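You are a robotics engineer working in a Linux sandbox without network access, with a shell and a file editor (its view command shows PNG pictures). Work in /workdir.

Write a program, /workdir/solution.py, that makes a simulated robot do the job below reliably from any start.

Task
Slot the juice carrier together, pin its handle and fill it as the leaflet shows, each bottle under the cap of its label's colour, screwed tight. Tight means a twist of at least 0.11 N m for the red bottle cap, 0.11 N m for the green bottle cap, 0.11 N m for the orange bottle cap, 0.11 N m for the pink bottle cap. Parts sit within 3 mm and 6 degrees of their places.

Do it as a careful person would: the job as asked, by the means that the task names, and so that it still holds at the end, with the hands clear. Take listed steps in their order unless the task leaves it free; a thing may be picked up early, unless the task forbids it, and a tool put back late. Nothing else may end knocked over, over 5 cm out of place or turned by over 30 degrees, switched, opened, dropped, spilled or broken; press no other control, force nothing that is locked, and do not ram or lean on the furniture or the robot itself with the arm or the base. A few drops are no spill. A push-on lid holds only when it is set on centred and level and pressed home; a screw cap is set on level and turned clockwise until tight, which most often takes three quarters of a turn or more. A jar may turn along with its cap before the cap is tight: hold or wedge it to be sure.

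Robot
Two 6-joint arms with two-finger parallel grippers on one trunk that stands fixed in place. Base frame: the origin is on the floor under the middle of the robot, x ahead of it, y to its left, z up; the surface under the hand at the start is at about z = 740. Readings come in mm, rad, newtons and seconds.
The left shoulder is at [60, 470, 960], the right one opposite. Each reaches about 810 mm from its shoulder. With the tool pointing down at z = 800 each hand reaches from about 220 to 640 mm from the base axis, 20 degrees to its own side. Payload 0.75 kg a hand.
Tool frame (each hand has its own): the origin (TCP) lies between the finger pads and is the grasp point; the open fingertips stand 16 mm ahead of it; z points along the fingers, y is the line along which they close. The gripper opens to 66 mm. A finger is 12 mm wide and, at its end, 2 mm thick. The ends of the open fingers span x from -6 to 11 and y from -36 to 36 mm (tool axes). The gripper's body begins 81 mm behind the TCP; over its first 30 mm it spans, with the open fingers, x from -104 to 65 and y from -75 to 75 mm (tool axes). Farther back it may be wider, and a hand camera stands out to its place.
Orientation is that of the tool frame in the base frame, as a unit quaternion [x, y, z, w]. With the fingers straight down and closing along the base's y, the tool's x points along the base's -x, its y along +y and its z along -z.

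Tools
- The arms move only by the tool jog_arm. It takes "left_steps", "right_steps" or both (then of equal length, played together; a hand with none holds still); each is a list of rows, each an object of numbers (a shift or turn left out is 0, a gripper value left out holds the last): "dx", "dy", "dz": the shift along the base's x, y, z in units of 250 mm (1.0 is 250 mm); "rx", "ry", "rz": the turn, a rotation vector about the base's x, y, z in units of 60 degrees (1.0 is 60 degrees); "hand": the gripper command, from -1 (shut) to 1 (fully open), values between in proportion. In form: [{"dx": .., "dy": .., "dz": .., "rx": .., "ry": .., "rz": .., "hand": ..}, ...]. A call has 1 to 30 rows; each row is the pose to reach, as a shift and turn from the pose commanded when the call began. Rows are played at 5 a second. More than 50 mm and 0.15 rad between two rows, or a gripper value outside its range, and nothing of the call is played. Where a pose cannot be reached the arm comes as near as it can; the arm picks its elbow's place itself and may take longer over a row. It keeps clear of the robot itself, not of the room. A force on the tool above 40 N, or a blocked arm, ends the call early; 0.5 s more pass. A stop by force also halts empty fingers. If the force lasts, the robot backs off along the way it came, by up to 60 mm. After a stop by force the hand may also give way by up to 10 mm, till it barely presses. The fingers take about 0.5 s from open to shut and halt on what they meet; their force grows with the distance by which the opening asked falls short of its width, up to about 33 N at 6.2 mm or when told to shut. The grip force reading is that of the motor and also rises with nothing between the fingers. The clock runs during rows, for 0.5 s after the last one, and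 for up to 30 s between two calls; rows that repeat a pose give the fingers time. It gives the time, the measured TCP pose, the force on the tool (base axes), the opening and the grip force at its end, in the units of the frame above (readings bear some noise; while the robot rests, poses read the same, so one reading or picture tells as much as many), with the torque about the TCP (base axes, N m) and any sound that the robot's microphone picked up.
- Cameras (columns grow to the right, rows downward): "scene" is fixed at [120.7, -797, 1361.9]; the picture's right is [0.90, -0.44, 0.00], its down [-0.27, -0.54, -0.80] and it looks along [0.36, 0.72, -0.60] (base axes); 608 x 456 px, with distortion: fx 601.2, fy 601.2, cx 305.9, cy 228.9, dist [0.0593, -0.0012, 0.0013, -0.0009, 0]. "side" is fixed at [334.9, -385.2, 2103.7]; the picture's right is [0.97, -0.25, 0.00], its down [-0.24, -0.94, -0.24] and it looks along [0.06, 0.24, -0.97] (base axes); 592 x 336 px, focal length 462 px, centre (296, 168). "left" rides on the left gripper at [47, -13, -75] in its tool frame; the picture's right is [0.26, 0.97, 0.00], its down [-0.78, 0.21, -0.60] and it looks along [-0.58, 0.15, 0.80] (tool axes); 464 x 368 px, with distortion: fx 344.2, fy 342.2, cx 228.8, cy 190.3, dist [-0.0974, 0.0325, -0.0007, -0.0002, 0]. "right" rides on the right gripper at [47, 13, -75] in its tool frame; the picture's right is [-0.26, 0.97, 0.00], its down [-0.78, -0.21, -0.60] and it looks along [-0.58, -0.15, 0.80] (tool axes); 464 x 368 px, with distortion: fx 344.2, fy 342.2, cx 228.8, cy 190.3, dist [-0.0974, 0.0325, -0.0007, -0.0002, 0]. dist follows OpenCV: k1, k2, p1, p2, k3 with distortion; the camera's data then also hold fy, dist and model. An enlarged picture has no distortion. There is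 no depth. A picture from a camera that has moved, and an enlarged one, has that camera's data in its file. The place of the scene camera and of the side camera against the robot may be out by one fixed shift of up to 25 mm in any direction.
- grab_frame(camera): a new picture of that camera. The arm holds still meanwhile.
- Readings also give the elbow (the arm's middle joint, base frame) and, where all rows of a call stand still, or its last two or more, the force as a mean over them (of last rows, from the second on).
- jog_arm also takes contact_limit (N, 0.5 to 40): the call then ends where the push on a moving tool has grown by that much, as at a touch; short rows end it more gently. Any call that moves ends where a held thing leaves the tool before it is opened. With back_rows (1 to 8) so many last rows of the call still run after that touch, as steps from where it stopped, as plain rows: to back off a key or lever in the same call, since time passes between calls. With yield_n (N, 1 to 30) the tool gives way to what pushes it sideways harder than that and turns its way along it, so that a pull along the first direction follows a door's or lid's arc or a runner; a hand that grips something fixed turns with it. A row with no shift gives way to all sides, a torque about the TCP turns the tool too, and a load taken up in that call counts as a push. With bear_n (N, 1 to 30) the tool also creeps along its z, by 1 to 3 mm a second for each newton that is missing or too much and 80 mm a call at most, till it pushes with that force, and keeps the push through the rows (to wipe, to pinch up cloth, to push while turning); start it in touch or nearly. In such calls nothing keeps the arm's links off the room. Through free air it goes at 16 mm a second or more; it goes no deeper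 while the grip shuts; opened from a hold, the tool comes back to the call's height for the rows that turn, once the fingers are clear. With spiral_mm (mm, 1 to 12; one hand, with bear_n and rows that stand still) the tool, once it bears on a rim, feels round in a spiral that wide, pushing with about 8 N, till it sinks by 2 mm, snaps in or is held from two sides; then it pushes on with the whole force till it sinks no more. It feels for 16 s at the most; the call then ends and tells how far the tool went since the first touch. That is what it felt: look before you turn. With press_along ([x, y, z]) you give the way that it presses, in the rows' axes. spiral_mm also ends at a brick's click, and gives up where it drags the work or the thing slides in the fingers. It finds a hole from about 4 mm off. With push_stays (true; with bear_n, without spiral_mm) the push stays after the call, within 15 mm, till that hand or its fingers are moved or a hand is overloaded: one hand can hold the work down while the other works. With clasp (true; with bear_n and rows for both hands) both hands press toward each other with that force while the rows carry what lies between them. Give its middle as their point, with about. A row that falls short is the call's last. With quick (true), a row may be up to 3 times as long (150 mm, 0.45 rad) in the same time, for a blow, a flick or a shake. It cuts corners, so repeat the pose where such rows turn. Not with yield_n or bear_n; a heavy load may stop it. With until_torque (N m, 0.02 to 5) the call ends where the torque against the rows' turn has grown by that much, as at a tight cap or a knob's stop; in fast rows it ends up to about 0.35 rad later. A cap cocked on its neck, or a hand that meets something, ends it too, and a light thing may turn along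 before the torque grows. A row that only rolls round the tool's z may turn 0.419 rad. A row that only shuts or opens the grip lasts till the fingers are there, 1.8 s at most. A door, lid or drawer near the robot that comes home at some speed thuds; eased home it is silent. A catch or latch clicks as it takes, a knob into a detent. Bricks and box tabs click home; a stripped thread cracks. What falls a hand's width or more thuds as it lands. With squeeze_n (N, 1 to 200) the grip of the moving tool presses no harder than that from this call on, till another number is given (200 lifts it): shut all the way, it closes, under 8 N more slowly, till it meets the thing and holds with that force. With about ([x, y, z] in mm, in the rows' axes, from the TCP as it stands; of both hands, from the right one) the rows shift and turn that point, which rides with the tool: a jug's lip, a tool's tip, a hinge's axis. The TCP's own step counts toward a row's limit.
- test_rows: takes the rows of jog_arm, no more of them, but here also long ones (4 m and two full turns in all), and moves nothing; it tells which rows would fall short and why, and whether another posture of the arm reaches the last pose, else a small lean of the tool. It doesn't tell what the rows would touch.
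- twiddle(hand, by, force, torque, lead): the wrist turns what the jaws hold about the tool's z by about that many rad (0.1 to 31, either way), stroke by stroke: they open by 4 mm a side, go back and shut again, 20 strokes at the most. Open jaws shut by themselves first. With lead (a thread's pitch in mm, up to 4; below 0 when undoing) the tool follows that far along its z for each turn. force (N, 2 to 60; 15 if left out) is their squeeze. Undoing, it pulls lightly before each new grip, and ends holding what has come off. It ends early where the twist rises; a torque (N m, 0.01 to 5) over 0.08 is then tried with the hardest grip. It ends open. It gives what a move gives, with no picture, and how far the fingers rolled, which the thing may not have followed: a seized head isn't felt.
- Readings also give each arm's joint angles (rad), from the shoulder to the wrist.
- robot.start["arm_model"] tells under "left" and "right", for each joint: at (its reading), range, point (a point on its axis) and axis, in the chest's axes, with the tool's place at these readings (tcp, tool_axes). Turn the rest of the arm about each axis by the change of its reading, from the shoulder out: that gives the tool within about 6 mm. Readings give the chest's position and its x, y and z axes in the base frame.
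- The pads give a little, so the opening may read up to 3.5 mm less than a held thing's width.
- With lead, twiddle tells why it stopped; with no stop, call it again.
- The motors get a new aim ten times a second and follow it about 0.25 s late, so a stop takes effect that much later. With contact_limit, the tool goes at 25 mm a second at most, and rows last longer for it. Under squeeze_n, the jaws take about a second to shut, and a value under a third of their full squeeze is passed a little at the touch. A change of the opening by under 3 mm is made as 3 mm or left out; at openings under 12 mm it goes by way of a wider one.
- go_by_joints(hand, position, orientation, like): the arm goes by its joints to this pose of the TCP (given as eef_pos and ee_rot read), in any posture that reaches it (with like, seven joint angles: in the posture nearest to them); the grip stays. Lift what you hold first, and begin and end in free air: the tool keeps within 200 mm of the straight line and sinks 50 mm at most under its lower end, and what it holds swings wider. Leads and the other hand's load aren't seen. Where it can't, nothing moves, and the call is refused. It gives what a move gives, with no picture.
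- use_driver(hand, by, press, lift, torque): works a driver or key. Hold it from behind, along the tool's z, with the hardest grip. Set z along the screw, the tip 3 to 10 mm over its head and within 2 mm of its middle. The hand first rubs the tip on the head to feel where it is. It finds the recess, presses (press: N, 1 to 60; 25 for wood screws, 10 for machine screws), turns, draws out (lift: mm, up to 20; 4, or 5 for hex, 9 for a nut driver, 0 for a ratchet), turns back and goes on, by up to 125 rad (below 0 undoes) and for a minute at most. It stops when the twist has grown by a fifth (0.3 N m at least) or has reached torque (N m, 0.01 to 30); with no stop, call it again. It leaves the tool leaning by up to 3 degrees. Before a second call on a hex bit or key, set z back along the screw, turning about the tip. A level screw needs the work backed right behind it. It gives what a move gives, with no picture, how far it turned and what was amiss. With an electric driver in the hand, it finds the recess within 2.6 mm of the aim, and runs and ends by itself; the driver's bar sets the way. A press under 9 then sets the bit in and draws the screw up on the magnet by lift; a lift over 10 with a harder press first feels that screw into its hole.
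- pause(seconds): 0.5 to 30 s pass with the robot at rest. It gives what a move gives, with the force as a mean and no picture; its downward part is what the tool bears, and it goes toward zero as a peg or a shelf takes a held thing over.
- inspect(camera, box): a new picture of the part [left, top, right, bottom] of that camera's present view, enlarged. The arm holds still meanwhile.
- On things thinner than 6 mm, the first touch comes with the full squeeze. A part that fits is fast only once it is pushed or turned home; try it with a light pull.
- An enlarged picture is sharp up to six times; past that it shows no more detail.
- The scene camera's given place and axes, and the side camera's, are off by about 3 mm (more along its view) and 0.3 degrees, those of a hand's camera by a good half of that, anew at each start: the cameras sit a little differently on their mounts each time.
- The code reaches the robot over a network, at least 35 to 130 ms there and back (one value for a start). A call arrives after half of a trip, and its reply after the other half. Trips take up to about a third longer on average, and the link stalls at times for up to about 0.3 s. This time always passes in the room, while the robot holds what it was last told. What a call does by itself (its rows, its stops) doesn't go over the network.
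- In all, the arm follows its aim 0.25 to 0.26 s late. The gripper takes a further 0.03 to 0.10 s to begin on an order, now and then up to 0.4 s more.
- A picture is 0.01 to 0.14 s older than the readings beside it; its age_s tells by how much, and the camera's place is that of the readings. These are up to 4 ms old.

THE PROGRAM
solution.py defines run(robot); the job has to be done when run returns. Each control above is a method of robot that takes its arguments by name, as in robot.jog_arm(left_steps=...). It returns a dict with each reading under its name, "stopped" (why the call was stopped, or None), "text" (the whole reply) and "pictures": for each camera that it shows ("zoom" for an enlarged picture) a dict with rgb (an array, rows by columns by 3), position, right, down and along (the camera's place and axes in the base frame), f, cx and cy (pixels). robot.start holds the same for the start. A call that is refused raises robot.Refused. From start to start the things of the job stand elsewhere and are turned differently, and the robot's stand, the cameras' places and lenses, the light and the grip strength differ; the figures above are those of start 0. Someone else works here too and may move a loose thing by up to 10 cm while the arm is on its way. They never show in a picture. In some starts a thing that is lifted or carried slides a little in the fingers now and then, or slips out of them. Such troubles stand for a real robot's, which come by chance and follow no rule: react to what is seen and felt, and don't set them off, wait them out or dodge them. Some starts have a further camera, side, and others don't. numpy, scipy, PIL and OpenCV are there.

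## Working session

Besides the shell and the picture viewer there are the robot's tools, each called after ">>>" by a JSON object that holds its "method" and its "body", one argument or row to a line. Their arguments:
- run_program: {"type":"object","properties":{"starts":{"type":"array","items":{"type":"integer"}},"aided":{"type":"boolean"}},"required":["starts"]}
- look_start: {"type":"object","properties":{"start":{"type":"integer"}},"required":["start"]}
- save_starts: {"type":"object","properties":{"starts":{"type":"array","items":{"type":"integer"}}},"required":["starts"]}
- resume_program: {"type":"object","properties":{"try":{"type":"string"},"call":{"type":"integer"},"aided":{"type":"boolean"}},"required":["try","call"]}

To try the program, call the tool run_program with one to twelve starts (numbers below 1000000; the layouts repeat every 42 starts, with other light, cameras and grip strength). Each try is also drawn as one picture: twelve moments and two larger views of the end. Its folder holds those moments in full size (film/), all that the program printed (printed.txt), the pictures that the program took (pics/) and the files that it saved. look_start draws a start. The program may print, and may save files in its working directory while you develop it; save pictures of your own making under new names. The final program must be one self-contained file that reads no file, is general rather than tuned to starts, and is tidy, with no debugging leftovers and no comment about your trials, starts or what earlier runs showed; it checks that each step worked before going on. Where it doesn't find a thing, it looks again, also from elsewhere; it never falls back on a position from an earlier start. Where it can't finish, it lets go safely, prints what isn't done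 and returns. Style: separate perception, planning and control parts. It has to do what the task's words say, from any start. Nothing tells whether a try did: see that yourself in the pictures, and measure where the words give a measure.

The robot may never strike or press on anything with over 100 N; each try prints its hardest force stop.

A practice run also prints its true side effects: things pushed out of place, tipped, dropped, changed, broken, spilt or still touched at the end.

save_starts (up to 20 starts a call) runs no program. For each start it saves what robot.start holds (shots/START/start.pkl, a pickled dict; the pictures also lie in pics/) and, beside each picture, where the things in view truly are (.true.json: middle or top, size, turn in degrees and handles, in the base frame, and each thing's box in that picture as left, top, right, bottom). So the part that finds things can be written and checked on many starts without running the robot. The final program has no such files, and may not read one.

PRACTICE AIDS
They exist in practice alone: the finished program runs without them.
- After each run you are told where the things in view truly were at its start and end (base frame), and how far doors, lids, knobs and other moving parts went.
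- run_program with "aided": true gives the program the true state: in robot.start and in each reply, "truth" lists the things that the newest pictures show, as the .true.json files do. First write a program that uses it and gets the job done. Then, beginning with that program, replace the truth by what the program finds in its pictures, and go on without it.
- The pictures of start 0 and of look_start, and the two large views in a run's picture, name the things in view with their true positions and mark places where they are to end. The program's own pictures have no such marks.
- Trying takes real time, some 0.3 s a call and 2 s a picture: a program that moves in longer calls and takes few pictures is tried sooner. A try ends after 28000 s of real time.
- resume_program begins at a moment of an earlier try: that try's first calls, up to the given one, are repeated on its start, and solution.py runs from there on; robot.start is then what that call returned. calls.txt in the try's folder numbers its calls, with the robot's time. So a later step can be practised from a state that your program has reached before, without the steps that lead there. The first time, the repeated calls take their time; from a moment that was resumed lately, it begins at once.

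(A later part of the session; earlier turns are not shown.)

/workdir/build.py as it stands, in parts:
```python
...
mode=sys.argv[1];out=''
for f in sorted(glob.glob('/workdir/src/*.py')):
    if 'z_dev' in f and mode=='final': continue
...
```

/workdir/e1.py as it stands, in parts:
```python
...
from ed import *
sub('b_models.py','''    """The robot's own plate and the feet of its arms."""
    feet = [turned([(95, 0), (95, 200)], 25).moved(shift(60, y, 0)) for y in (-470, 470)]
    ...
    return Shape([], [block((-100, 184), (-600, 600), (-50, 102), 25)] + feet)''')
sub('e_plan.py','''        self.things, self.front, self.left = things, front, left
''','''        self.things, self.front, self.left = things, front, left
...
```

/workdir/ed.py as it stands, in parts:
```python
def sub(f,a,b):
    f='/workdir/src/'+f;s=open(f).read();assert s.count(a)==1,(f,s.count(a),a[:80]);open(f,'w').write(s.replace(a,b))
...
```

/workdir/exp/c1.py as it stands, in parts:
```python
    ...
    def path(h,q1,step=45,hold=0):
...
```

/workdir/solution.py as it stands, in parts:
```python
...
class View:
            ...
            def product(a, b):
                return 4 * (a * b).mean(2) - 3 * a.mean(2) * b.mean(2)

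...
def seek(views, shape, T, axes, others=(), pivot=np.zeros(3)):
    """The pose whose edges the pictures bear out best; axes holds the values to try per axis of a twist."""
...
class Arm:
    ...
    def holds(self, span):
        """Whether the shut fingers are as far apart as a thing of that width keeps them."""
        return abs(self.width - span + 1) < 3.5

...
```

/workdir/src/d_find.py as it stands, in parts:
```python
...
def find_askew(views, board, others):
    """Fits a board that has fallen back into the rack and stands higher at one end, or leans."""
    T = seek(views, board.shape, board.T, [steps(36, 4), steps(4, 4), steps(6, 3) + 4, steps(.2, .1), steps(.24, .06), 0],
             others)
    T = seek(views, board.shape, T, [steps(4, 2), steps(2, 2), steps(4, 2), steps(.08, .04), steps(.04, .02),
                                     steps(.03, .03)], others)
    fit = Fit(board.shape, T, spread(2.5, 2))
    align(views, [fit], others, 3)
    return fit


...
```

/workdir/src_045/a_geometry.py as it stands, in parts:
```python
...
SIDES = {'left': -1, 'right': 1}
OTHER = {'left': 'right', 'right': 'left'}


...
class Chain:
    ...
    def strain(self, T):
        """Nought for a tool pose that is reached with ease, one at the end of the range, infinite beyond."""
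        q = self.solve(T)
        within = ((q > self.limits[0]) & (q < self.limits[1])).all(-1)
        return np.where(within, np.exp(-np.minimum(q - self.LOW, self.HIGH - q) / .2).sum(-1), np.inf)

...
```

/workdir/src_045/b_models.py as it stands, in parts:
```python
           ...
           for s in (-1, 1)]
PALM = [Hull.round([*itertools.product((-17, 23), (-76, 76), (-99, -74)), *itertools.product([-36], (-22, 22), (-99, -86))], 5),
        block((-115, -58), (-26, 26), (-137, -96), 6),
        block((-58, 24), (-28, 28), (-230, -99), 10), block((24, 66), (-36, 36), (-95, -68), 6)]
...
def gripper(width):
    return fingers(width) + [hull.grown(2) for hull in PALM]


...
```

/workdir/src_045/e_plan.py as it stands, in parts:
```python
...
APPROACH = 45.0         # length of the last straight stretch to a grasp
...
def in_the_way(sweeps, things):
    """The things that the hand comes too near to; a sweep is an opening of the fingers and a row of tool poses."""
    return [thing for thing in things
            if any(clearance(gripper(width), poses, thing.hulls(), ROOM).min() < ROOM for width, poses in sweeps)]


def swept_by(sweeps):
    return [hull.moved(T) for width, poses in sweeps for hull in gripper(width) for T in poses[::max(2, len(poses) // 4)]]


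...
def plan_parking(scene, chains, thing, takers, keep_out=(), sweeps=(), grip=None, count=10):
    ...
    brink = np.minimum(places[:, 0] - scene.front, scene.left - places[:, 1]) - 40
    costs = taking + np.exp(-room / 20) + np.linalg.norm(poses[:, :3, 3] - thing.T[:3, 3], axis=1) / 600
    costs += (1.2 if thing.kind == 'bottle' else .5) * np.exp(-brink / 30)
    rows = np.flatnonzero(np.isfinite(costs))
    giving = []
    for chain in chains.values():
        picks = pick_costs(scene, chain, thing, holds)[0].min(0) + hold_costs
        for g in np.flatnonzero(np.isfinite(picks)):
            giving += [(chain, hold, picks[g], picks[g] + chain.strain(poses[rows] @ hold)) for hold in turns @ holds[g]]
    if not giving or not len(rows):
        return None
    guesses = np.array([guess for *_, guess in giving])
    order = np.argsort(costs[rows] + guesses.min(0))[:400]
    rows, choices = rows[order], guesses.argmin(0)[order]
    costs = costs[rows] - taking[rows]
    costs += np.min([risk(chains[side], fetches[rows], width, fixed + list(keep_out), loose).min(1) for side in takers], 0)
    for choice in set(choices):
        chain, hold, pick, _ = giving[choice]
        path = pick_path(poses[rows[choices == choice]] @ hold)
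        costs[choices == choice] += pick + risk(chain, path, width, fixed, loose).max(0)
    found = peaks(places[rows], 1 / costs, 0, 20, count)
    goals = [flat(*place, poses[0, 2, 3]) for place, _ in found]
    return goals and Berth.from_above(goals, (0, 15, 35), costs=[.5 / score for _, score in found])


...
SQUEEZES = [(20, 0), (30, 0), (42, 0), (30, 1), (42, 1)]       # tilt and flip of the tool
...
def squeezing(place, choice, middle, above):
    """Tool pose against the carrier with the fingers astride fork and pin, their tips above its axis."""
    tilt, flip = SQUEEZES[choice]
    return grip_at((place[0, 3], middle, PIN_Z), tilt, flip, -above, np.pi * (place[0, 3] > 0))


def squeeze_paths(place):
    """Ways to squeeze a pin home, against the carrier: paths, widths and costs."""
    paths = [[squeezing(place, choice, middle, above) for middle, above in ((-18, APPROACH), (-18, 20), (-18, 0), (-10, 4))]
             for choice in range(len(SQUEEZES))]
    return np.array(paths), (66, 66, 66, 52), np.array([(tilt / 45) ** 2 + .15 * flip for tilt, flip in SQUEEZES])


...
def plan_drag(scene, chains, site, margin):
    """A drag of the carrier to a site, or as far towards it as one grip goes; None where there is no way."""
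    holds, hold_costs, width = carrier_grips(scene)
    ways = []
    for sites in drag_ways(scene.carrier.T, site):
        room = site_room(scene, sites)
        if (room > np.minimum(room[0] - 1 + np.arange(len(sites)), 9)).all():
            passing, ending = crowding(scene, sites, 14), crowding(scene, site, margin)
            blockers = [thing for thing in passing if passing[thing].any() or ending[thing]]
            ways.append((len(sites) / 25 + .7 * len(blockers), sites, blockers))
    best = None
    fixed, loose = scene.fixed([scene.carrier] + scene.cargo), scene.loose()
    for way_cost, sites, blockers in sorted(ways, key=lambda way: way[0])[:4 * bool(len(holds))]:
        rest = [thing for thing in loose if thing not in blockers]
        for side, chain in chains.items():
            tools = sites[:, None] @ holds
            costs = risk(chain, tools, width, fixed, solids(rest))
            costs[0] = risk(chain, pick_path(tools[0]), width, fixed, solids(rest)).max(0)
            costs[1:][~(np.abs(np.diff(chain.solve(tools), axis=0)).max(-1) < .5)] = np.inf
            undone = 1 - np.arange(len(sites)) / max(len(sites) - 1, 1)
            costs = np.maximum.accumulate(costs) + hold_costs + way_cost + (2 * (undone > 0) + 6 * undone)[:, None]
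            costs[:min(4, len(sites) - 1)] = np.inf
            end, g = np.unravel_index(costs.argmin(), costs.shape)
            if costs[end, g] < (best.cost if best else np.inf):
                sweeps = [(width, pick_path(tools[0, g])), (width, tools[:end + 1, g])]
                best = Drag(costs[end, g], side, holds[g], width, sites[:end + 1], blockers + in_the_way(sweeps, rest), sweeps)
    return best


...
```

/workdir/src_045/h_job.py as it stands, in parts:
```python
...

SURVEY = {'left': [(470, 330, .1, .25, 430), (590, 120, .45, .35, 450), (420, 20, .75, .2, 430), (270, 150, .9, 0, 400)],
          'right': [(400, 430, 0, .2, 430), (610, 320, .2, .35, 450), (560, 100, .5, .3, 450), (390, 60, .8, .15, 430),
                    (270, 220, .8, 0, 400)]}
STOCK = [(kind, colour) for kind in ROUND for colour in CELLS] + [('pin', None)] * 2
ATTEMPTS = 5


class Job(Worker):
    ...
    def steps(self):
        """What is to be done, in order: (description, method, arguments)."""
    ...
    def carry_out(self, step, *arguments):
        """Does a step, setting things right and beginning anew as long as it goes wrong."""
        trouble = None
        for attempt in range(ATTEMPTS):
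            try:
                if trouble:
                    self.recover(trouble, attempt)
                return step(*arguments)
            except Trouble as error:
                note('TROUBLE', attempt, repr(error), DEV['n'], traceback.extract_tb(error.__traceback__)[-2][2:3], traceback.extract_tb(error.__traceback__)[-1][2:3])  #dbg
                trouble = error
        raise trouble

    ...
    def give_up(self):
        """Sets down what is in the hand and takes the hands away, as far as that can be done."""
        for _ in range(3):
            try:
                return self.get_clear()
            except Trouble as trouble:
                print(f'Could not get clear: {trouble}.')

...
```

```bash
cd /workdir && python - <<'E'
import sys;sys.path[:0]=['/workdir']
from ed import *
sub('a_geometry.py',"OTHER = {'left': 'right', 'right': 'left'}\n","")
sub('b_models.py',"(-76, 76), (-99, -74)), *itertools.product([-36]","(-76, 76), (-99, -74)),\n                    *itertools.product([-36]")
sub('d_find.py','''    T = seek(views, board.shape, board.T, [steps(36, 4), steps(4, 4), steps(6, 3) + 4, steps(.2, .1), steps(.24, .06), 0],
             others)
''','''    T = seek(views, board.shape, board.T, [steps(36, 4), steps(4, 4), steps(6, 3) + 4, steps(.2, .1),
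                                           steps(.24, .06), 0], others)
''')
sub('e_plan.py',"for hull in gripper(width) for T in poses[::max","for hull in gripper(width)\n            for T in poses[::max")
sub('e_plan.py',"chain.strain(poses[rows] @ hold)) for hold in turns @ holds[g]]","chain.strain(poses[rows] @ hold))\n                       for hold in turns @ holds[g]]")
sub('e_plan.py',"fixed + list(keep_out), loose).min(1) for side in takers], 0)","fixed + list(keep_out), loose).min(1)\n                     for side in takers], 0)")
sub('e_plan.py','''    paths = [[squeezing(place, choice, middle, above) for middle, above in ((-18, APPROACH), (-18, 20), (-18, 0), (-10, 4))]
             for choice in range(len(SQUEEZES))]
''','''    stations = (-18, APPROACH), (-18, 20), (-18, 0), (-10, 4)
    paths = [[squeezing(place, choice, *station) for station in stations] for choice in range(len(SQUEEZES))]
''')
sub('e_plan.py',"sites[:end + 1], blockers + in_the_way(sweeps, rest), sweeps)","sites[:end + 1],\n                            blockers + in_the_way(sweeps, rest), sweeps)")
sub('h_job.py',"(420, 20, .75, .2, 430), (270, 150, .9, 0, 400)],","(420, 20, .75, .2, 430),\n                   (270, 150, .9, 0, 400)],")
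sub('h_job.py',"ATTEMPTS = 5\n","ATTEMPTS = 5\nSETBACKS = (Trouble, ArithmeticError, LookupError, ValueError)      # a picture may also defeat the sums made on it\n")
sub('h_job.py',"            except Trouble as error:\n","            except SETBACKS as error:\n")
sub('h_job.py',"            except Trouble as trouble:\n                print(f'Could","            except SETBACKS as trouble:\n                print(f'Could")
sub('h_job.py',"        except Trouble as trouble:\n            print(f'Gave","        except SETBACKS as trouble:\n            print(f'Gave")
E
python build.py final && awk 'length>120' solution.py; python -c "
import time;t=time.time();import solution;print('import ok',time.time()-t)"; tail -22 solution.py; cp solution.py final_048.py
```

```text
import ok 0.3207075595855713
        for colour, cell in CELLS.items():
            cap = self.scene.first('cap', colour)
            self.watch(cap)
            off = (self.seating(self.busy, cap, upright=True)[1] - cell)[:2, 3]
            if np.linalg.norm(off) > 2.2:
                self.centre_bottle(colour)


def run(robot):
    job = Job(robot)
    steps, undone = job.steps(), []
    for k, (description, step, *arguments) in enumerate(steps):
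        try:
            job.carry_out(step, *arguments)
        except SETBACKS as trouble:
            print(f'Gave up {description}: {trouble}.')
            job.give_up()
            if step not in (job.fit_cap, job.tighten_cap, job.centre_bottle, job.check_pins, job.check_bottles):
                undone += [description for description, *_ in steps[k:]]
                break
            undone.append(description)
    print(f'Not done: {", ".join(undone)}.' if undone else 'The carrier is built, pinned, filled and capped.')
```

>>> {"method": "run_program", "body": {
  "starts": [32,33,34,35,36,37,38]
}}

```text
start 32: the program ran to its end; ended at 2805 s after 1940 calls; force stops 0; side effects: none; picture: runs/048_start32/film.png
truly, at the start (base frame, mm): carrier floor middle [461.0, 67.0, 762.0], turned -88.0 degrees; cross board middle [285.0, 290.0, 775.0], turned -90.0 degrees; cross board middle [319.0, 290.0, 775.0], turned -90.0 degrees; cross board middle [353.0, 290.0, 775.0], turned -90.0 degrees; side board middle [387.0, 290.0, 770.0], turned -90.0 degrees; side board middle [421.0, 290.0, 770.0], turned -90.0 degrees; handle board middle [455.0, 290.0, 814.0], turned -90.0 degrees; locking pin middle [337.0, 107.0, 748.0], turned -81.0 degrees; locking pin middle [280.0, 38.0, 748.0], turned 101.0 degrees; pomegranate juice bottle middle [359.0, -129.0, 788.0], turned 14.0 degrees; apple juice bottle middle [288.0, -185.0, 788.0], turned 44.0 degrees; orange juice bottle middle [217.0, -116.0, 788.0], turned 109.0 degrees; raspberry juice bottle middle [441.0, -113.0, 788.0], turned -107.0 degrees; red bottle cap middle [215.0, -185.0, 747.0], turned 152.0 degrees; green bottle cap middle [243.0, -279.0, 747.0], turned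 76.0 degrees; orange bottle cap middle [494.0, -213.0, 747.0], turned 136.0 degrees
truly, at the end (base frame, mm): carrier floor middle [390.0, 46.0, 762.0], turned -43.0 degrees; cross board middle [352.0, 81.0, 778.0], turned -133.0 degrees; cross board middle [390.0, 46.0, 778.0], turned -133.0 degrees; cross board middle [428.0, 11.0, 778.0], turned -133.0 degrees; side board middle [354.0, 8.0, 782.0], turned -43.0 degrees; handle board middle [390.0, 46.0, 826.0], turned -43.0 degrees; locking pin middle [323.0, 97.0, 771.0], turned -43.0 degrees; locking pin middle [446.0, -17.0, 771.0], turned -44.0 degrees; pomegranate juice bottle middle [354.0, 45.0, 805.0], turned -65.0 degrees; apple juice bottle middle [391.0, 10.0, 805.0], turned -40.0 degrees; orange juice bottle middle [390.0, 83.0, 805.0], turned -72.0 degrees; raspberry juice bottle middle [427.0, 48.0, 805.0], turned 74.0 degrees; red bottle cap middle [354.0, 45.0, 848.0], turned 75.0 degrees; green bottle cap middle [391.0, 10.0, 848.0], turned -29.0 degrees; orange bottle cap middle [390.0, 83.0, 848.0], turned -106.0 degrees; pink bottle cap middle [427.0, 48.0, 849.0], turned -63.0 degrees
The carrier is built, pinned, filled and capped.

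start 33: the program ran to its end; ended at 2974 s after 2031 calls; force stops 1, the hardest at 40 N; side effects: none; picture: runs/048_start33/film.png
truly, at the start (base frame, mm): carrier floor middle [496.0, 42.0, 762.0], turned 9.0 degrees; cross board middle [328.0, 290.0, 775.0], turned -86.0 degrees; cross board middle [362.0, 292.0, 775.0], turned -86.0 degrees; cross board middle [396.0, 294.0, 775.0], turned -86.0 degrees; side board middle [430.0, 296.0, 770.0], turned -86.0 degrees; side board middle [464.0, 299.0, 770.0], turned -86.0 degrees; handle board middle [498.0, 301.0, 814.0], turned -86.0 degrees; locking pin middle [572.0, 198.0, 748.0], turned 20.0 degrees; locking pin middle [309.0, 95.0, 748.0], turned -98.0 degrees; pomegranate juice bottle middle [491.0, -121.0, 788.0], turned 178.0 degrees; apple juice bottle middle [572.0, -124.0, 788.0], turned 68.0 degrees; orange juice bottle middle [324.0, -62.0, 788.0], turned 74.0 degrees; raspberry juice bottle middle [570.0, -229.0, 788.0], turned 175.0 degrees; red bottle cap middle [346.0, 17.0, 747.0], turned -110.0 degrees; green bottle cap middle [301.0, -130.0, 747.0], turned 159.0 degrees; orange bottle cap middle [371.0, -146.0, 747.0], turned 5.0 degrees
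truly, at the end (base frame, mm): carrier floor middle [394.0, -31.0, 762.0], turned -141.0 degrees; cross board middle [435.0, 1.0, 778.0], turned 129.0 degrees; cross board middle [394.0, -31.0, 778.0], turned 129.0 degrees; cross board middle [354.0, -64.0, 778.0], turned -51.0 degrees; side board middle [361.0, 9.0, 782.0], turned -141.0 degrees; side board middle [426.0, -72.0, 782.0], turned -141.0 degrees; handle board middle [394.0, -31.0, 826.0], turned -141.0 degrees; locking pin middle [323.0, -78.0, 771.0], turned -141.0 degrees; locking pin middle [454.0, 28.0, 771.0], turned -141.0 degrees; pomegranate juice bottle middle [399.0, 6.0, 805.0], turned -19.0 degrees; apple juice bottle middle [357.0, -28.0, 805.0], turned -160.0 degrees; orange juice bottle middle [430.0, -35.0, 805.0], turned -73.0 degrees; red bottle cap middle [399.0, 6.0, 848.0], turned 120.0 degrees; green bottle cap middle [357.0, -28.0, 848.0], turned 80.0 degrees; orange bottle cap middle [430.0, -35.0, 848.0], turned -162.0 degrees; pink bottle cap middle [389.0, -68.0, 848.0], turned -169.0 degrees
The carrier is built, pinned, filled and capped.

start 34: the program ran to its end; ended at 2962 s after 2126 calls; force stops 1, the hardest at 40 N; side effects: none; picture: runs/048_start34/film.png
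truly, at the start (base frame, mm): carrier floor middle [516.0, -35.0, 762.0], turned -84.0 degrees; cross board middle [314.0, 240.0, 775.0], turned -98.0 degrees; cross board middle [347.0, 236.0, 775.0], turned -98.0 degrees; cross board middle [381.0, 231.0, 775.0], turned -98.0 degrees; side board middle [414.0, 226.0, 770.0], turned -98.0 degrees; side board middle [448.0, 221.0, 770.0], turned -98.0 degrees; handle board middle [482.0, 216.0, 814.0], turned -98.0 degrees; locking pin middle [373.0, -80.0, 748.0], turned 20.0 degrees; locking pin middle [280.0, 63.0, 748.0], turned 8.0 degrees; pomegranate juice bottle middle [575.0, -231.0, 788.0], turned -102.0 degrees; apple juice bottle middle [698.0, -290.0, 788.0], turned 8.0 degrees; orange juice bottle middle [444.0, -314.0, 788.0], turned 156.0 degrees; raspberry juice bottle middle [382.0, -165.0, 788.0], turned -178.0 degrees; red bottle cap middle [399.0, 5.0, 747.0], turned 17.0 degrees; green bottle cap middle [307.0, -399.0, 747.0], turned 69.0 degrees; orange bottle cap middle [291.0, -54.0, 747.0], turned 76.0 degrees
truly, at the end (base frame, mm): carrier floor middle [391.0, -160.0, 762.0], turned -69.0 degrees; cross board middle [372.0, -111.0, 778.0], turned 21.0 degrees; cross board middle [391.0, -160.0, 778.0], turned 21.0 degrees; cross board middle [409.0, -208.0, 778.0], turned 21.0 degrees; side board middle [342.0, -178.0, 782.0], turned -69.0 degrees; side board middle [439.0, -141.0, 782.0], turned -69.0 degrees; handle board middle [391.0, -160.0, 826.0], turned -69.0 degrees; locking pin middle [353.0, -84.0, 771.0], turned -69.0 degrees; locking pin middle [413.0, -242.0, 771.0], turned -70.0 degrees; pomegranate juice bottle middle [358.0, -143.0, 805.0], turned 100.0 degrees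; apple juice bottle middle [376.0, -194.0, 805.0], turned 175.0 degrees; orange juice bottle middle [405.0, -126.0, 805.0], turned 86.0 degrees; raspberry juice bottle middle [424.0, -175.0, 805.0], turned 35.0 degrees; red bottle cap middle [358.0, -143.0, 848.0], turned 173.0 degrees; green bottle cap middle [376.0, -194.0, 848.0], turned 116.0 degrees; orange bottle cap middle [405.0, -126.0, 848.0], turned 54.0 degrees
The carrier is built, pinned, filled and capped.

start 35: the program ran to its end; ended at 2970 s after 2150 calls; force stops 0; side effects: none; picture: runs/048_start35/film.png
truly, at the start (base frame, mm): carrier floor middle [496.0, 2.0, 762.0], turned -2.0 degrees; cross board middle [304.0, 190.0, 775.0], turned -76.0 degrees; cross board middle [337.0, 198.0, 775.0], turned -76.0 degrees; cross board middle [370.0, 206.0, 775.0], turned -76.0 degrees; side board middle [403.0, 214.0, 770.0], turned -76.0 degrees; side board middle [436.0, 223.0, 770.0], turned -76.0 degrees; handle board middle [469.0, 231.0, 814.0], turned -76.0 degrees; locking pin middle [586.0, 137.0, 748.0], turned 114.0 degrees; locking pin middle [553.0, -138.0, 748.0], turned -84.0 degrees; pomegranate juice bottle middle [373.0, -320.0, 788.0], turned -105.0 degrees; apple juice bottle middle [416.0, -137.0, 788.0], turned -174.0 degrees; orange juice bottle middle [272.0, -144.0, 788.0], turned -83.0 degrees; raspberry juice bottle middle [609.0, -227.0, 788.0], turned -3.0 degrees; red bottle cap middle [255.0, -63.0, 747.0], turned 145.0 degrees; green bottle cap middle [534.0, -359.0, 747.0], turned -61.0 degrees; orange bottle cap middle [639.0, -141.0, 747.0], turned 118.0 degrees
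truly, at the end (base frame, mm): carrier floor middle [376.0, -161.0, 762.0], turned -79.0 degrees; cross board middle [365.0, -110.0, 778.0], turned -169.0 degrees; cross board middle [375.0, -161.0, 778.0], turned -169.0 degrees; cross board middle [386.0, -212.0, 778.0], turned 11.0 degrees; side board middle [324.0, -171.0, 782.0], turned -79.0 degrees; side board middle [427.0, -151.0, 782.0], turned -79.0 degrees; handle board middle [375.0, -161.0, 826.0], turned -79.0 degrees; locking pin middle [384.0, -245.0, 771.0], turned -78.0 degrees; locking pin middle [350.0, -81.0, 771.0], turned -78.0 degrees; pomegranate juice bottle middle [345.0, -142.0, 805.0], turned -103.0 degrees; apple juice bottle middle [356.0, -191.0, 805.0], turned 150.0 degrees; orange juice bottle middle [396.0, -130.0, 805.0], turned -162.0 degrees; raspberry juice bottle middle [406.0, -182.0, 805.0], turned -106.0 degrees; red bottle cap middle [345.0, -142.0, 848.0], turned -56.0 degrees; green bottle cap middle [356.0, -191.0, 848.0], turned 38.0 degrees; orange bottle cap middle [396.0, -130.0, 848.0], turned -97.0 degrees
The carrier is built, pinned, filled and capped.

start 36: the program ran to its end; ended at 2764 s after 1918 calls; force stops 0; side effects: none; picture: runs/048_start36/film.png
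truly, at the start (base frame, mm): carrier floor middle [468.0, -18.0, 762.0], turned 50.0 degrees; cross board middle [359.0, 242.0, 775.0], turned -88.0 degrees; cross board middle [393.0, 243.0, 775.0], turned -88.0 degrees; cross board middle [427.0, 244.0, 775.0], turned -88.0 degrees; side board middle [461.0, 244.0, 770.0], turned -88.0 degrees; side board middle [495.0, 245.0, 770.0], turned -88.0 degrees; handle board middle [529.0, 246.0, 814.0], turned -88.0 degrees; locking pin middle [242.0, -246.0, 748.0], turned 27.0 degrees; locking pin middle [301.0, -82.0, 748.0], turned 121.0 degrees; pomegranate juice bottle middle [522.0, -232.0, 788.0], turned 164.0 degrees; apple juice bottle middle [283.0, -167.0, 788.0], turned 146.0 degrees; orange juice bottle middle [431.0, -209.0, 788.0], turned 93.0 degrees; raspberry juice bottle middle [447.0, -274.0, 788.0], turned 137.0 degrees; red bottle cap middle [364.0, -316.0, 747.0], turned 33.0 degrees; green bottle cap middle [260.0, 81.0, 747.0], turned 144.0 degrees; orange bottle cap middle [585.0, -274.0, 747.0], turned -155.0 degrees
truly, at the end (base frame, mm): carrier floor middle [375.0, -85.0, 762.0], turned -123.0 degrees; cross board middle [404.0, -41.0, 778.0], turned 146.0 degrees; cross board middle [375.0, -84.0, 778.0], turned 146.0 degrees; cross board middle [347.0, -127.0, 778.0], turned 146.0 degrees; side board middle [332.0, -55.0, 782.0], turned -124.0 degrees; side board middle [419.0, -113.0, 782.0], turned -124.0 degrees; handle board middle [376.0, -84.0, 826.0], turned -123.0 degrees; locking pin middle [321.0, -149.0, 771.0], turned -123.0 degrees; locking pin middle [414.0, -9.0, 771.0], turned -123.0 degrees; pomegranate juice bottle middle [369.0, -48.0, 805.0], turned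 -112.0 degrees; apple juice bottle middle [340.0, -91.0, 805.0], turned 19.0 degrees; orange juice bottle middle [412.0, -77.0, 805.0], turned -47.0 degrees; raspberry juice bottle middle [381.0, -121.0, 805.0], turned -161.0 degrees; red bottle cap middle [369.0, -48.0, 849.0], turned 99.0 degrees; green bottle cap middle [340.0, -91.0, 848.0], turned -96.0 degrees; orange bottle cap middle [412.0, -77.0, 848.0], turned -29.0 degrees
The carrier is built, pinned, filled and capped.

start 37: the program ran to its end; ended at 3050 s after 2118 calls; force stops 3, the hardest at 40 N; side effects: none; picture: runs/048_start37/film.png
truly, at the start (base frame, mm): carrier floor middle [466.0, 60.0, 762.0], turned -98.0 degrees; cross board middle [437.0, 291.0, 775.0], turned -90.0 degrees; cross board middle [471.0, 290.0, 775.0], turned -90.0 degrees; cross board middle [505.0, 290.0, 775.0], turned -90.0 degrees; side board middle [539.0, 290.0, 770.0], turned -90.0 degrees; side board middle [573.0, 290.0, 770.0], turned -90.0 degrees; handle board middle [607.0, 289.0, 814.0], turned -90.0 degrees; locking pin middle [537.0, -162.0, 748.0], turned -47.0 degrees; locking pin middle [355.0, -194.0, 748.0], turned 70.0 degrees; pomegranate juice bottle middle [541.0, -265.0, 788.0], turned -165.0 degrees; apple juice bottle middle [613.0, 23.0, 788.0], turned 79.0 degrees; orange juice bottle middle [426.0, -124.0, 788.0], turned -74.0 degrees; raspberry juice bottle middle [502.0, -92.0, 788.0], turned 112.0 degrees; red bottle cap middle [337.0, -122.0, 747.0], turned -143.0 degrees; green bottle cap middle [302.0, 57.0, 747.0], turned -133.0 degrees; orange bottle cap middle [589.0, -52.0, 747.0], turned -83.0 degrees
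truly, at the end (base frame, mm): carrier floor middle [398.0, -40.0, 762.0], turned -145.0 degrees; cross board middle [440.0, -10.0, 778.0], turned -54.0 degrees; cross board middle [397.0, -40.0, 778.0], turned -54.0 degrees; cross board middle [355.0, -71.0, 778.0], turned -54.0 degrees; side board middle [367.0, 2.0, 782.0], turned -145.0 degrees; side board middle [427.0, -83.0, 782.0], turned -145.0 degrees; handle board middle [397.0, -41.0, 826.0], turned -145.0 degrees; locking pin middle [461.0, 15.0, 771.0], turned -145.0 degrees; locking pin middle [324.0, -81.0, 771.0], turned -144.0 degrees; pomegranate juice bottle middle [405.0, -4.0, 805.0], turned -76.0 degrees; apple juice bottle middle [361.0, -35.0, 805.0], turned -165.0 degrees; orange juice bottle middle [433.0, -44.0, 805.0], turned 148.0 degrees; raspberry juice bottle middle [392.0, -76.0, 805.0], turned 62.0 degrees; red bottle cap middle [405.0, -4.0, 848.0], turned 49.0 degrees; green bottle cap middle [361.0, -35.0, 848.0], turned -130.0 degrees; orange bottle cap middle [433.0, -44.0, 848.0], turned -18.0 degrees
The carrier is built, pinned, filled and capped.

start 38: the program ran to its end; ended at 3112 s after 2114 calls; force stops 2, the hardest at 40 N; side effects: none; picture: runs/048_start38/film.png
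truly, at the start (base frame, mm): carrier floor middle [450.0, -6.0, 762.0], turned -90.0 degrees; cross board middle [270.0, 247.0, 775.0], turned -89.0 degrees; cross board middle [304.0, 248.0, 775.0], turned -89.0 degrees; cross board middle [338.0, 249.0, 775.0], turned -89.0 degrees; side board middle [372.0, 249.0, 770.0], turned -89.0 degrees; side board middle [406.0, 250.0, 770.0], turned -89.0 degrees; handle board middle [440.0, 250.0, 814.0], turned -89.0 degrees; locking pin middle [286.0, -189.0, 748.0], turned 111.0 degrees; locking pin middle [264.0, -9.0, 748.0], turned -119.0 degrees; pomegranate juice bottle middle [471.0, -258.0, 788.0], turned 179.0 degrees; apple juice bottle middle [291.0, -311.0, 788.0], turned -114.0 degrees; orange juice bottle middle [572.0, -373.0, 788.0], turned 78.0 degrees; raspberry juice bottle middle [401.0, -187.0, 788.0], turned 71.0 degrees; red bottle cap middle [535.0, -187.0, 747.0], turned 75.0 degrees; green bottle cap middle [583.0, 8.0, 747.0], turned 129.0 degrees; orange bottle cap middle [620.0, -236.0, 747.0], turned 65.0 degrees
truly, at the end (base frame, mm): carrier floor middle [374.0, -85.0, 762.0], turned -133.0 degrees; cross board middle [410.0, -47.0, 778.0], turned 137.0 degrees; cross board middle [374.0, -85.0, 778.0], turned 137.0 degrees; cross board middle [339.0, -123.0, 778.0], turned 137.0 degrees; side board middle [336.0, -49.0, 782.0], turned -133.0 degrees; side board middle [412.0, -121.0, 782.0], turned -133.0 degrees; handle board middle [375.0, -85.0, 826.0], turned -133.0 degrees; locking pin middle [311.0, -141.0, 771.0], turned 97.0 degrees; locking pin middle [426.0, -18.0, 771.0], turned -133.0 degrees; pomegranate juice bottle middle [373.0, -47.0, 805.0], turned 52.0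 degrees; apple juice bottle middle [338.0, -84.0, 805.0], turned 161.0 degrees; orange juice bottle middle [412.0, -83.0, 805.0], turned 22.0 degrees; raspberry juice bottle middle [375.0, -123.0, 805.0], turned -51.0 degrees; red bottle cap middle [373.0, -47.0, 848.0], turned -7.0 degrees; green bottle cap middle [338.0, -84.0, 848.0], turned 142.0 degrees; orange bottle cap middle [412.0, -83.0, 848.0], turned 121.0 degrees
The carrier is built, pinned, filled and capped.
```

```bash
cd /workdir && cmp solution.py final_048.py && ls runs/048_start38 runs/048_start38/film | head -40 && ls runs/048_start38/pics | tail -5
```

```text
runs/048_start38:
calls.txt
film
film.png
pics
printed.txt
solution.py

runs/048_start38/film:
00_0s.png
01_79s.png
02_248s.png
03_437s.png
04_717s.png
05_974s.png
06_1245s.png
07_1652s.png
08_1969s.png
09_2247s.png
10_2764s.png
11_3112s.png
954_right.png
955_zoom.json
955_zoom.png
956_zoom.json
956_zoom.png
```

View /workdir/runs/048_start38/film.png

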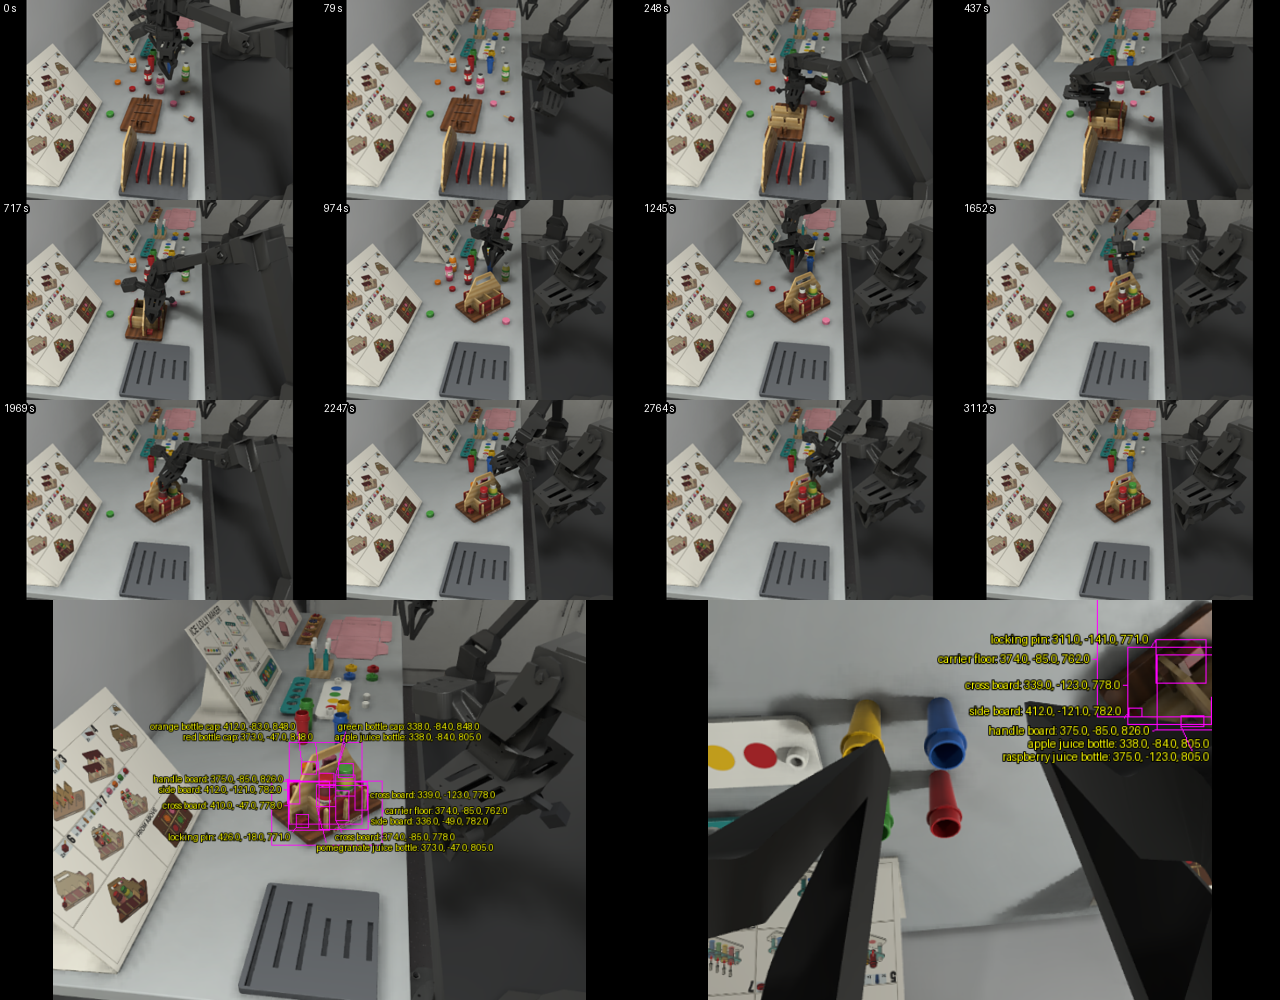

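>>> {"method": "run_program", "body": {
  "starts": [39,40,41]
}}

```text
start 39: the program ran to its end; ended at 2872 s after 1920 calls; force stops 2, the hardest at 40 N; side effects: none; picture: runs/049_start39/film.png
truly, at the start (base frame, mm): carrier floor middle [440.0, -45.0, 762.0], turned -90.0 degrees; cross board middle [322.0, 183.0, 775.0], turned -90.0 degrees; cross board middle [356.0, 183.0, 775.0], turned -90.0 degrees; cross board middle [390.0, 183.0, 775.0], turned -90.0 degrees; side board middle [424.0, 183.0, 770.0], turned -90.0 degrees; side board middle [458.0, 183.0, 770.0], turned -90.0 degrees; handle board middle [492.0, 183.0, 814.0], turned -90.0 degrees; locking pin middle [329.0, -67.0, 748.0], turned 29.0 degrees; locking pin middle [563.0, -58.0, 748.0], turned -105.0 degrees; pomegranate juice bottle middle [504.0, -286.0, 788.0], turned -59.0 degrees; apple juice bottle middle [294.0, -294.0, 788.0], turned -93.0 degrees; orange juice bottle middle [717.0, -260.0, 788.0], turned -19.0 degrees; raspberry juice bottle middle [576.0, 53.0, 788.0], turned 133.0 degrees; red bottle cap middle [351.0, -307.0, 747.0], turned -137.0 degrees; green bottle cap middle [556.0, -405.0, 747.0], turned 63.0 degrees; orange bottle cap middle [441.0, -217.0, 747.0], turned -77.0 degrees
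truly, at the end (base frame, mm): carrier floor middle [382.0, -81.0, 762.0], turned -134.0 degrees; cross board middle [418.0, -44.0, 778.0], turned 136.0 degrees; cross board middle [382.0, -81.0, 778.0], turned -44.0 degrees; cross board middle [345.0, -118.0, 778.0], turned 136.0 degrees; side board middle [344.0, -45.0, 782.0], turned -135.0 degrees; side board middle [419.0, -118.0, 782.0], turned -134.0 degrees; handle board middle [382.0, -81.0, 826.0], turned -134.0 degrees; locking pin middle [317.0, -135.0, 771.0], turned -133.0 degrees; locking pin middle [434.0, -14.0, 771.0], turned -134.0 degrees; pomegranate juice bottle middle [382.0, -45.0, 805.0], turned 176.0 degrees; apple juice bottle middle [344.0, -81.0, 805.0], turned 143.0 degrees; orange juice bottle middle [418.0, -81.0, 805.0], turned -64.0 degrees; raspberry juice bottle middle [382.0, -117.0, 805.0], turned 123.0 degrees; red bottle cap middle [382.0, -45.0, 848.0], turned -62.0 degrees; green bottle cap middle [344.0, -81.0, 848.0], turned 6.0 degrees; orange bottle cap middle [418.0, -81.0, 848.0], turned -31.0 degrees
The carrier is built, pinned, filled and capped.

start 40: the program ran to its end; ended at 2565 s after 1854 calls; force stops 3, the hardest at 40 N; side effects: none; picture: runs/049_start40/film.png
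truly, at the start (base frame, mm): carrier floor middle [431.0, 27.0, 762.0], turned -93.0 degrees; cross board middle [337.0, 300.0, 775.0], turned -94.0 degrees; cross board middle [371.0, 298.0, 775.0], turned -94.0 degrees; cross board middle [405.0, 296.0, 775.0], turned -94.0 degrees; side board middle [439.0, 293.0, 770.0], turned -94.0 degrees; side board middle [472.0, 291.0, 770.0], turned -94.0 degrees; handle board middle [506.0, 288.0, 814.0], turned -94.0 degrees; locking pin middle [386.0, -233.0, 748.0], turned 79.0 degrees; locking pin middle [289.0, -73.0, 748.0], turned -179.0 degrees; pomegranate juice bottle middle [553.0, 141.0, 788.0], turned 7.0 degrees; apple juice bottle middle [283.0, 84.0, 788.0], turned -151.0 degrees; orange juice bottle middle [559.0, -84.0, 788.0], turned -109.0 degrees; raspberry juice bottle middle [308.0, -286.0, 788.0], turned 109.0 degrees; red bottle cap middle [473.0, -123.0, 747.0], turned -157.0 degrees; green bottle cap middle [506.0, -203.0, 747.0], turned 135.0 degrees; orange bottle cap middle [278.0, -225.0, 747.0], turned -62.0 degrees
truly, at the end (base frame, mm): carrier floor middle [390.0, -63.0, 762.0], turned -137.0 degrees; cross board middle [428.0, -27.0, 778.0], turned 133.0 degrees; cross board middle [391.0, -62.0, 778.0], turned 133.0 degrees; cross board middle [353.0, -98.0, 778.0], turned 133.0 degrees; side board middle [355.0, -24.0, 782.0], turned -137.0 degrees; side board middle [427.0, -100.0, 782.0], turned -136.0 degrees; handle board middle [391.0, -62.0, 826.0], turned -137.0 degrees; locking pin middle [324.0, -114.0, 771.0], turned 64.0 degrees; locking pin middle [445.0, 1.0, 771.0], turned -136.0 degrees; pomegranate juice bottle middle [391.0, -24.0, 805.0], turned -118.0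 degrees; apple juice bottle middle [355.0, -62.0, 805.0], turned -180.0 degrees; orange juice bottle middle [426.0, -65.0, 805.0], turned -179.0 degrees; raspberry juice bottle middle [389.0, -100.0, 805.0], turned -38.0 degrees; red bottle cap middle [391.0, -24.0, 848.0], turned 99.0 degrees; green bottle cap middle [355.0, -62.0, 848.0], turned 148.0 degrees; orange bottle cap middle [426.0, -65.0, 848.0], turned -86.0 degrees
The carrier is built, pinned, filled and capped.

start 41: the program ran to its end; ended at 439 s after 361 calls; force stops 0; side effects: none; picture: runs/049_start41/film.png
truly, at the start (base frame, mm): carrier floor middle [468.0, -64.0, 762.0], turned -68.0 degrees; cross board middle [406.0, 195.0, 775.0], turned -88.0 degrees; cross board middle [440.0, 196.0, 775.0], turned -88.0 degrees; cross board middle [474.0, 197.0, 775.0], turned -88.0 degrees; side board middle [508.0, 199.0, 770.0], turned -88.0 degrees; side board middle [542.0, 200.0, 770.0], turned -88.0 degrees; handle board middle [576.0, 201.0, 814.0], turned -88.0 degrees; locking pin middle [338.0, 85.0, 748.0], turned -94.0 degrees; locking pin middle [304.0, 198.0, 748.0], turned 1.0 degrees; pomegranate juice bottle middle [482.0, -231.0, 788.0], turned 145.0 degrees; apple juice bottle middle [406.0, -325.0, 788.0], turned -108.0 degrees; orange juice bottle middle [305.0, -203.0, 788.0], turned 82.0 degrees; raspberry juice bottle middle [621.0, -189.0, 788.0], turned -150.0 degrees; red bottle cap middle [341.0, -321.0, 747.0], turned 39.0 degrees; green bottle cap middle [330.0, -26.0, 747.0], turned 168.0 degrees; orange bottle cap middle [410.0, -229.0, 747.0], turned -109.0 degrees
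truly, at the end (base frame, mm): carrier floor middle [409.0, -21.0, 762.0], turned -8.0 degrees; cross board middle [358.0, -14.0, 778.0], turned -98.0 degrees; cross board middle [409.0, -21.0, 778.0], turned -98.0 degrees; cross board middle [461.0, -29.0, 778.0], turned -98.0 degrees; side board middle [401.0, -73.0, 782.0], turned -8.0 degrees; side board middle [546.0, 199.0, 770.0], turned -89.0 degrees; handle board middle [590.0, 200.0, 814.0], turned -89.0 degrees; locking pin middle [338.0, 85.0, 748.0], turned -94.0 degrees; locking pin middle [304.0, 198.0, 748.0], turned 1.0 degrees; pomegranate juice bottle middle [482.0, -231.0, 788.0], turned 145.0 degrees; apple juice bottle middle [406.0, -325.0, 788.0], turned -108.0 degrees; orange juice bottle middle [305.0, -203.0, 788.0], turned 82.0 degrees; raspberry juice bottle middle [621.0, -189.0, 788.0], turned -150.0 degrees; red bottle cap middle [341.0, -321.0, 747.0], turned 39.0 degrees; green bottle cap middle [592.0, -304.0, 747.0], turned 168.0 degrees; orange bottle cap middle [410.0, -229.0, 747.0], turned -109.0 degrees
Gave up slotting in board 5 (side): the carrier cannot be brought within reach.
Not done: slotting in board 5 (side), slotting in board 6 (handle), bringing the hole for pin 1 within reach, pushing pin 1 home, bringing the hole for pin 2 within reach, pushing pin 2 home, bringing the cells within reach, standing the orange bottle in its cell, standing the pink bottle in its cell, standing the red bottle in its cell, standing the green bottle in its cell, screwing the orange cap on, tightening the orange cap, screwing the pink cap on, tightening the pink cap, screwing the red cap on, tightening the red cap, screwing the green cap on, tightening the green cap, centring the orange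 bottle, centring the pink bottle, centring the red bottle, centring the green bottle, setting the pins right, checking the bottles, taking the hands away.
```

```bash
cd /workdir && cmp solution.py final_048.py; ls -la --time-style=full-iso runs/049_start41/film.png runs/049_start39/film.png runs/048_start32/film.png; tail -130 runs/049_start41/calls.txt | cut -c1-150 | awk '{printf "%s | ", $0} END{print ""}' | cut -c1-5000; ls runs/049_start41/pics | grep png | tail -60 | tr '\n' ' '
```

```text
-rw-r--r-- 1 agent agent 1137305 1970-01-01 00:00:00.000000000 +0000 runs/048_start32/film.png
-rw-r--r-- 1 agent agent 1271926 1970-01-01 00:00:00.000000000 +0000 runs/049_start39/film.png
-rw-r--r-- 1 agent agent 1213418 1970-01-01 00:00:00.000000000 +0000 runs/049_start41/film.png
232 308.7 s jog_arm | 233 309.7 s jog_arm | 234 310.6 s jog_arm | 235 311.6 s jog_arm | 236 312.5 s jog_arm | 237 313.9 s jog_arm | 238 315.4 s jog_arm | 239 316.8 s jog_arm | 240 316.8 s grab_frame | 241 316.9 s inspect | 242 316.9 s inspect | 243 317.5 s grab_frame | 244 317.6 s grab_frame | 245 319.2 s jog_arm | 246 322.2 s jog_arm | 247 322.2 s grab_frame | 248 322.3 s inspect | 249 322.4 s inspect | 250 324.1 s jog_arm | 251 325.3 s jog_arm | 252 326.2 s jog_arm | 253 327.6 s jog_arm | 254 328.7 s jog_arm | 255 329.9 s jog_arm | 256 330.9 s jog_arm | 257 331.8 s jog_arm | 258 333.2 s jog_arm | 259 334.9 s jog_arm | 260 336.1 s jog_arm | 261 342.7 s jog_arm | 262 342.8 s grab_frame | 263 342.8 s inspect | 264 344.1 s jog_arm | 265 344.1 s grab_frame | 266 344.2 s inspect | 267 345.3 s jog_arm | 268 346.3 s jog_arm | 269 347.4 s jog_arm | 270 348.6 s jog_arm | 271 349.7 s jog_arm | 272 350.9 s jog_arm | 273 352.1 s jog_arm | 274 353.2 s jog_arm | 275 354.4 s jog_arm | 276 355.7 s jog_arm | 277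 356.7 s jog_arm | 278 356.7 s grab_frame | 279 356.8 s inspect | 280 357.9 s jog_arm | 281 358.8 s jog_arm | 282 360.0 s jog_arm | 283 361.1 s jog_arm | 284 362.3 s jog_arm | 285 363.4 s jog_arm | 286 364.8 s jog_arm | 287 365.8 s jog_arm | 288 366.9 s jog_arm | 289 368.5 s jog_arm | 290 369.8 s jog_arm | 291 369.9 s grab_frame | 292 369.9 s inspect | 293 370.0 s inspect | 294 370.7 s grab_frame | 295 370.8 s grab_frame | 296 372.2 s jog_arm | 297 376.8 s jog_arm | 298 376.8 s grab_frame | 299 376.9 s inspect | 300 377.0 s inspect | 301 378.8 s jog_arm | 302 379.9 s jog_arm | 303 380.9 s jog_arm | 304 381.8 s jog_arm | 305 383.2 s jog_arm | 306 384.7 s jog_arm | 307 386.3 s jog_arm | 308 387.6 s jog_arm | 309 391.0 s jog_arm | 310 392.4 s jog_arm | 311 392.4 s grab_frame | 312 392.5 s grab_frame | 313 392.6 s inspect | 314 392.7 s inspect | 315 393.2 s grab_frame | 316 393.2 s grab_frame | 317 394.9 s jog_arm | 318 398.4 s jog_arm | 319 398.5 s grab_frame | 320 398.6 s inspect | 321 398.6 s inspect | 322 401.5 s jog_arm | 323 402.6 s jog_arm | 324 403.6 s jog_arm | 325 405.0 s jog_arm | 326 406.1 s jog_arm | 327 407.3 s jog_arm | 328 408.2 s jog_arm | 329 409.2 s jog_arm | 330 410.5 s jog_arm | 331 411.9 s jog_arm | 332 413.6 s jog_arm | 333 414.8 s jog_arm | 334 416.5 s jog_arm | 335 417.4 s jog_arm | 336 418.4 s jog_arm | 337 419.4 s jog_arm | 338 420.5 s jog_arm | 339 421.7 s jog_arm | 340 422.8 s jog_arm | 341 424.0 s jog_arm | 342 425.2 s jog_arm | 343 426.3 s jog_arm | 344 427.3 s jog_arm | 345 428.6 s jog_arm | 346 430.2 s jog_arm | 347 431.5 s jog_arm | 348 435.4 s jog_arm | 349 436.8 s jog_arm | 350 436.8 s grab_frame | 351 436.9 s grab_frame | 352 437.0 s inspect | 353 437.1 s inspect | 354 437.5 s grab_frame | 355 437.6 s grab_frame | 356 437.8 s grab_frame |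 357 437.9 s grab_frame | 358 438.0 s inspect | 359 438.1 s inspect | 360 438.5 s grab_frame | 361 438.6 s grab_frame | 
205_left.png 206_zoom.png 207_zoom.png 223_left.png 224_zoom.png 225_zoom.png 226_scene.png 227_side.png 230_left.png 231_zoom.png 232_zoom.png 245_left.png 246_zoom.png 247_zoom.png 249_left.png 250_zoom.png 251_zoom.png 268_left.png 269_zoom.png 270_zoom.png 271_scene.png 272_side.png 275_left.png 276_zoom.png 277_zoom.png 291_left.png 292_zoom.png 294_left.png 295_zoom.png 308_left.png 309_zoom.png 321_left.png 322_zoom.png 323_zoom.png 324_scene.png 325_side.png 328_left.png 329_zoom.png 330_zoom.png 342_scene.png 343_side.png 344_zoom.png 345_zoom.png 346_scene.png 347_side.png 350_left.png 351_zoom.png 352_zoom.png 383_scene.png 384_side.png 385_zoom.png 386_zoom.png 387_scene.png 388_side.png 389_scene.png 390_side.png 391_zoom.png 392_zoom.png 393_scene.png 394_side.png 
```

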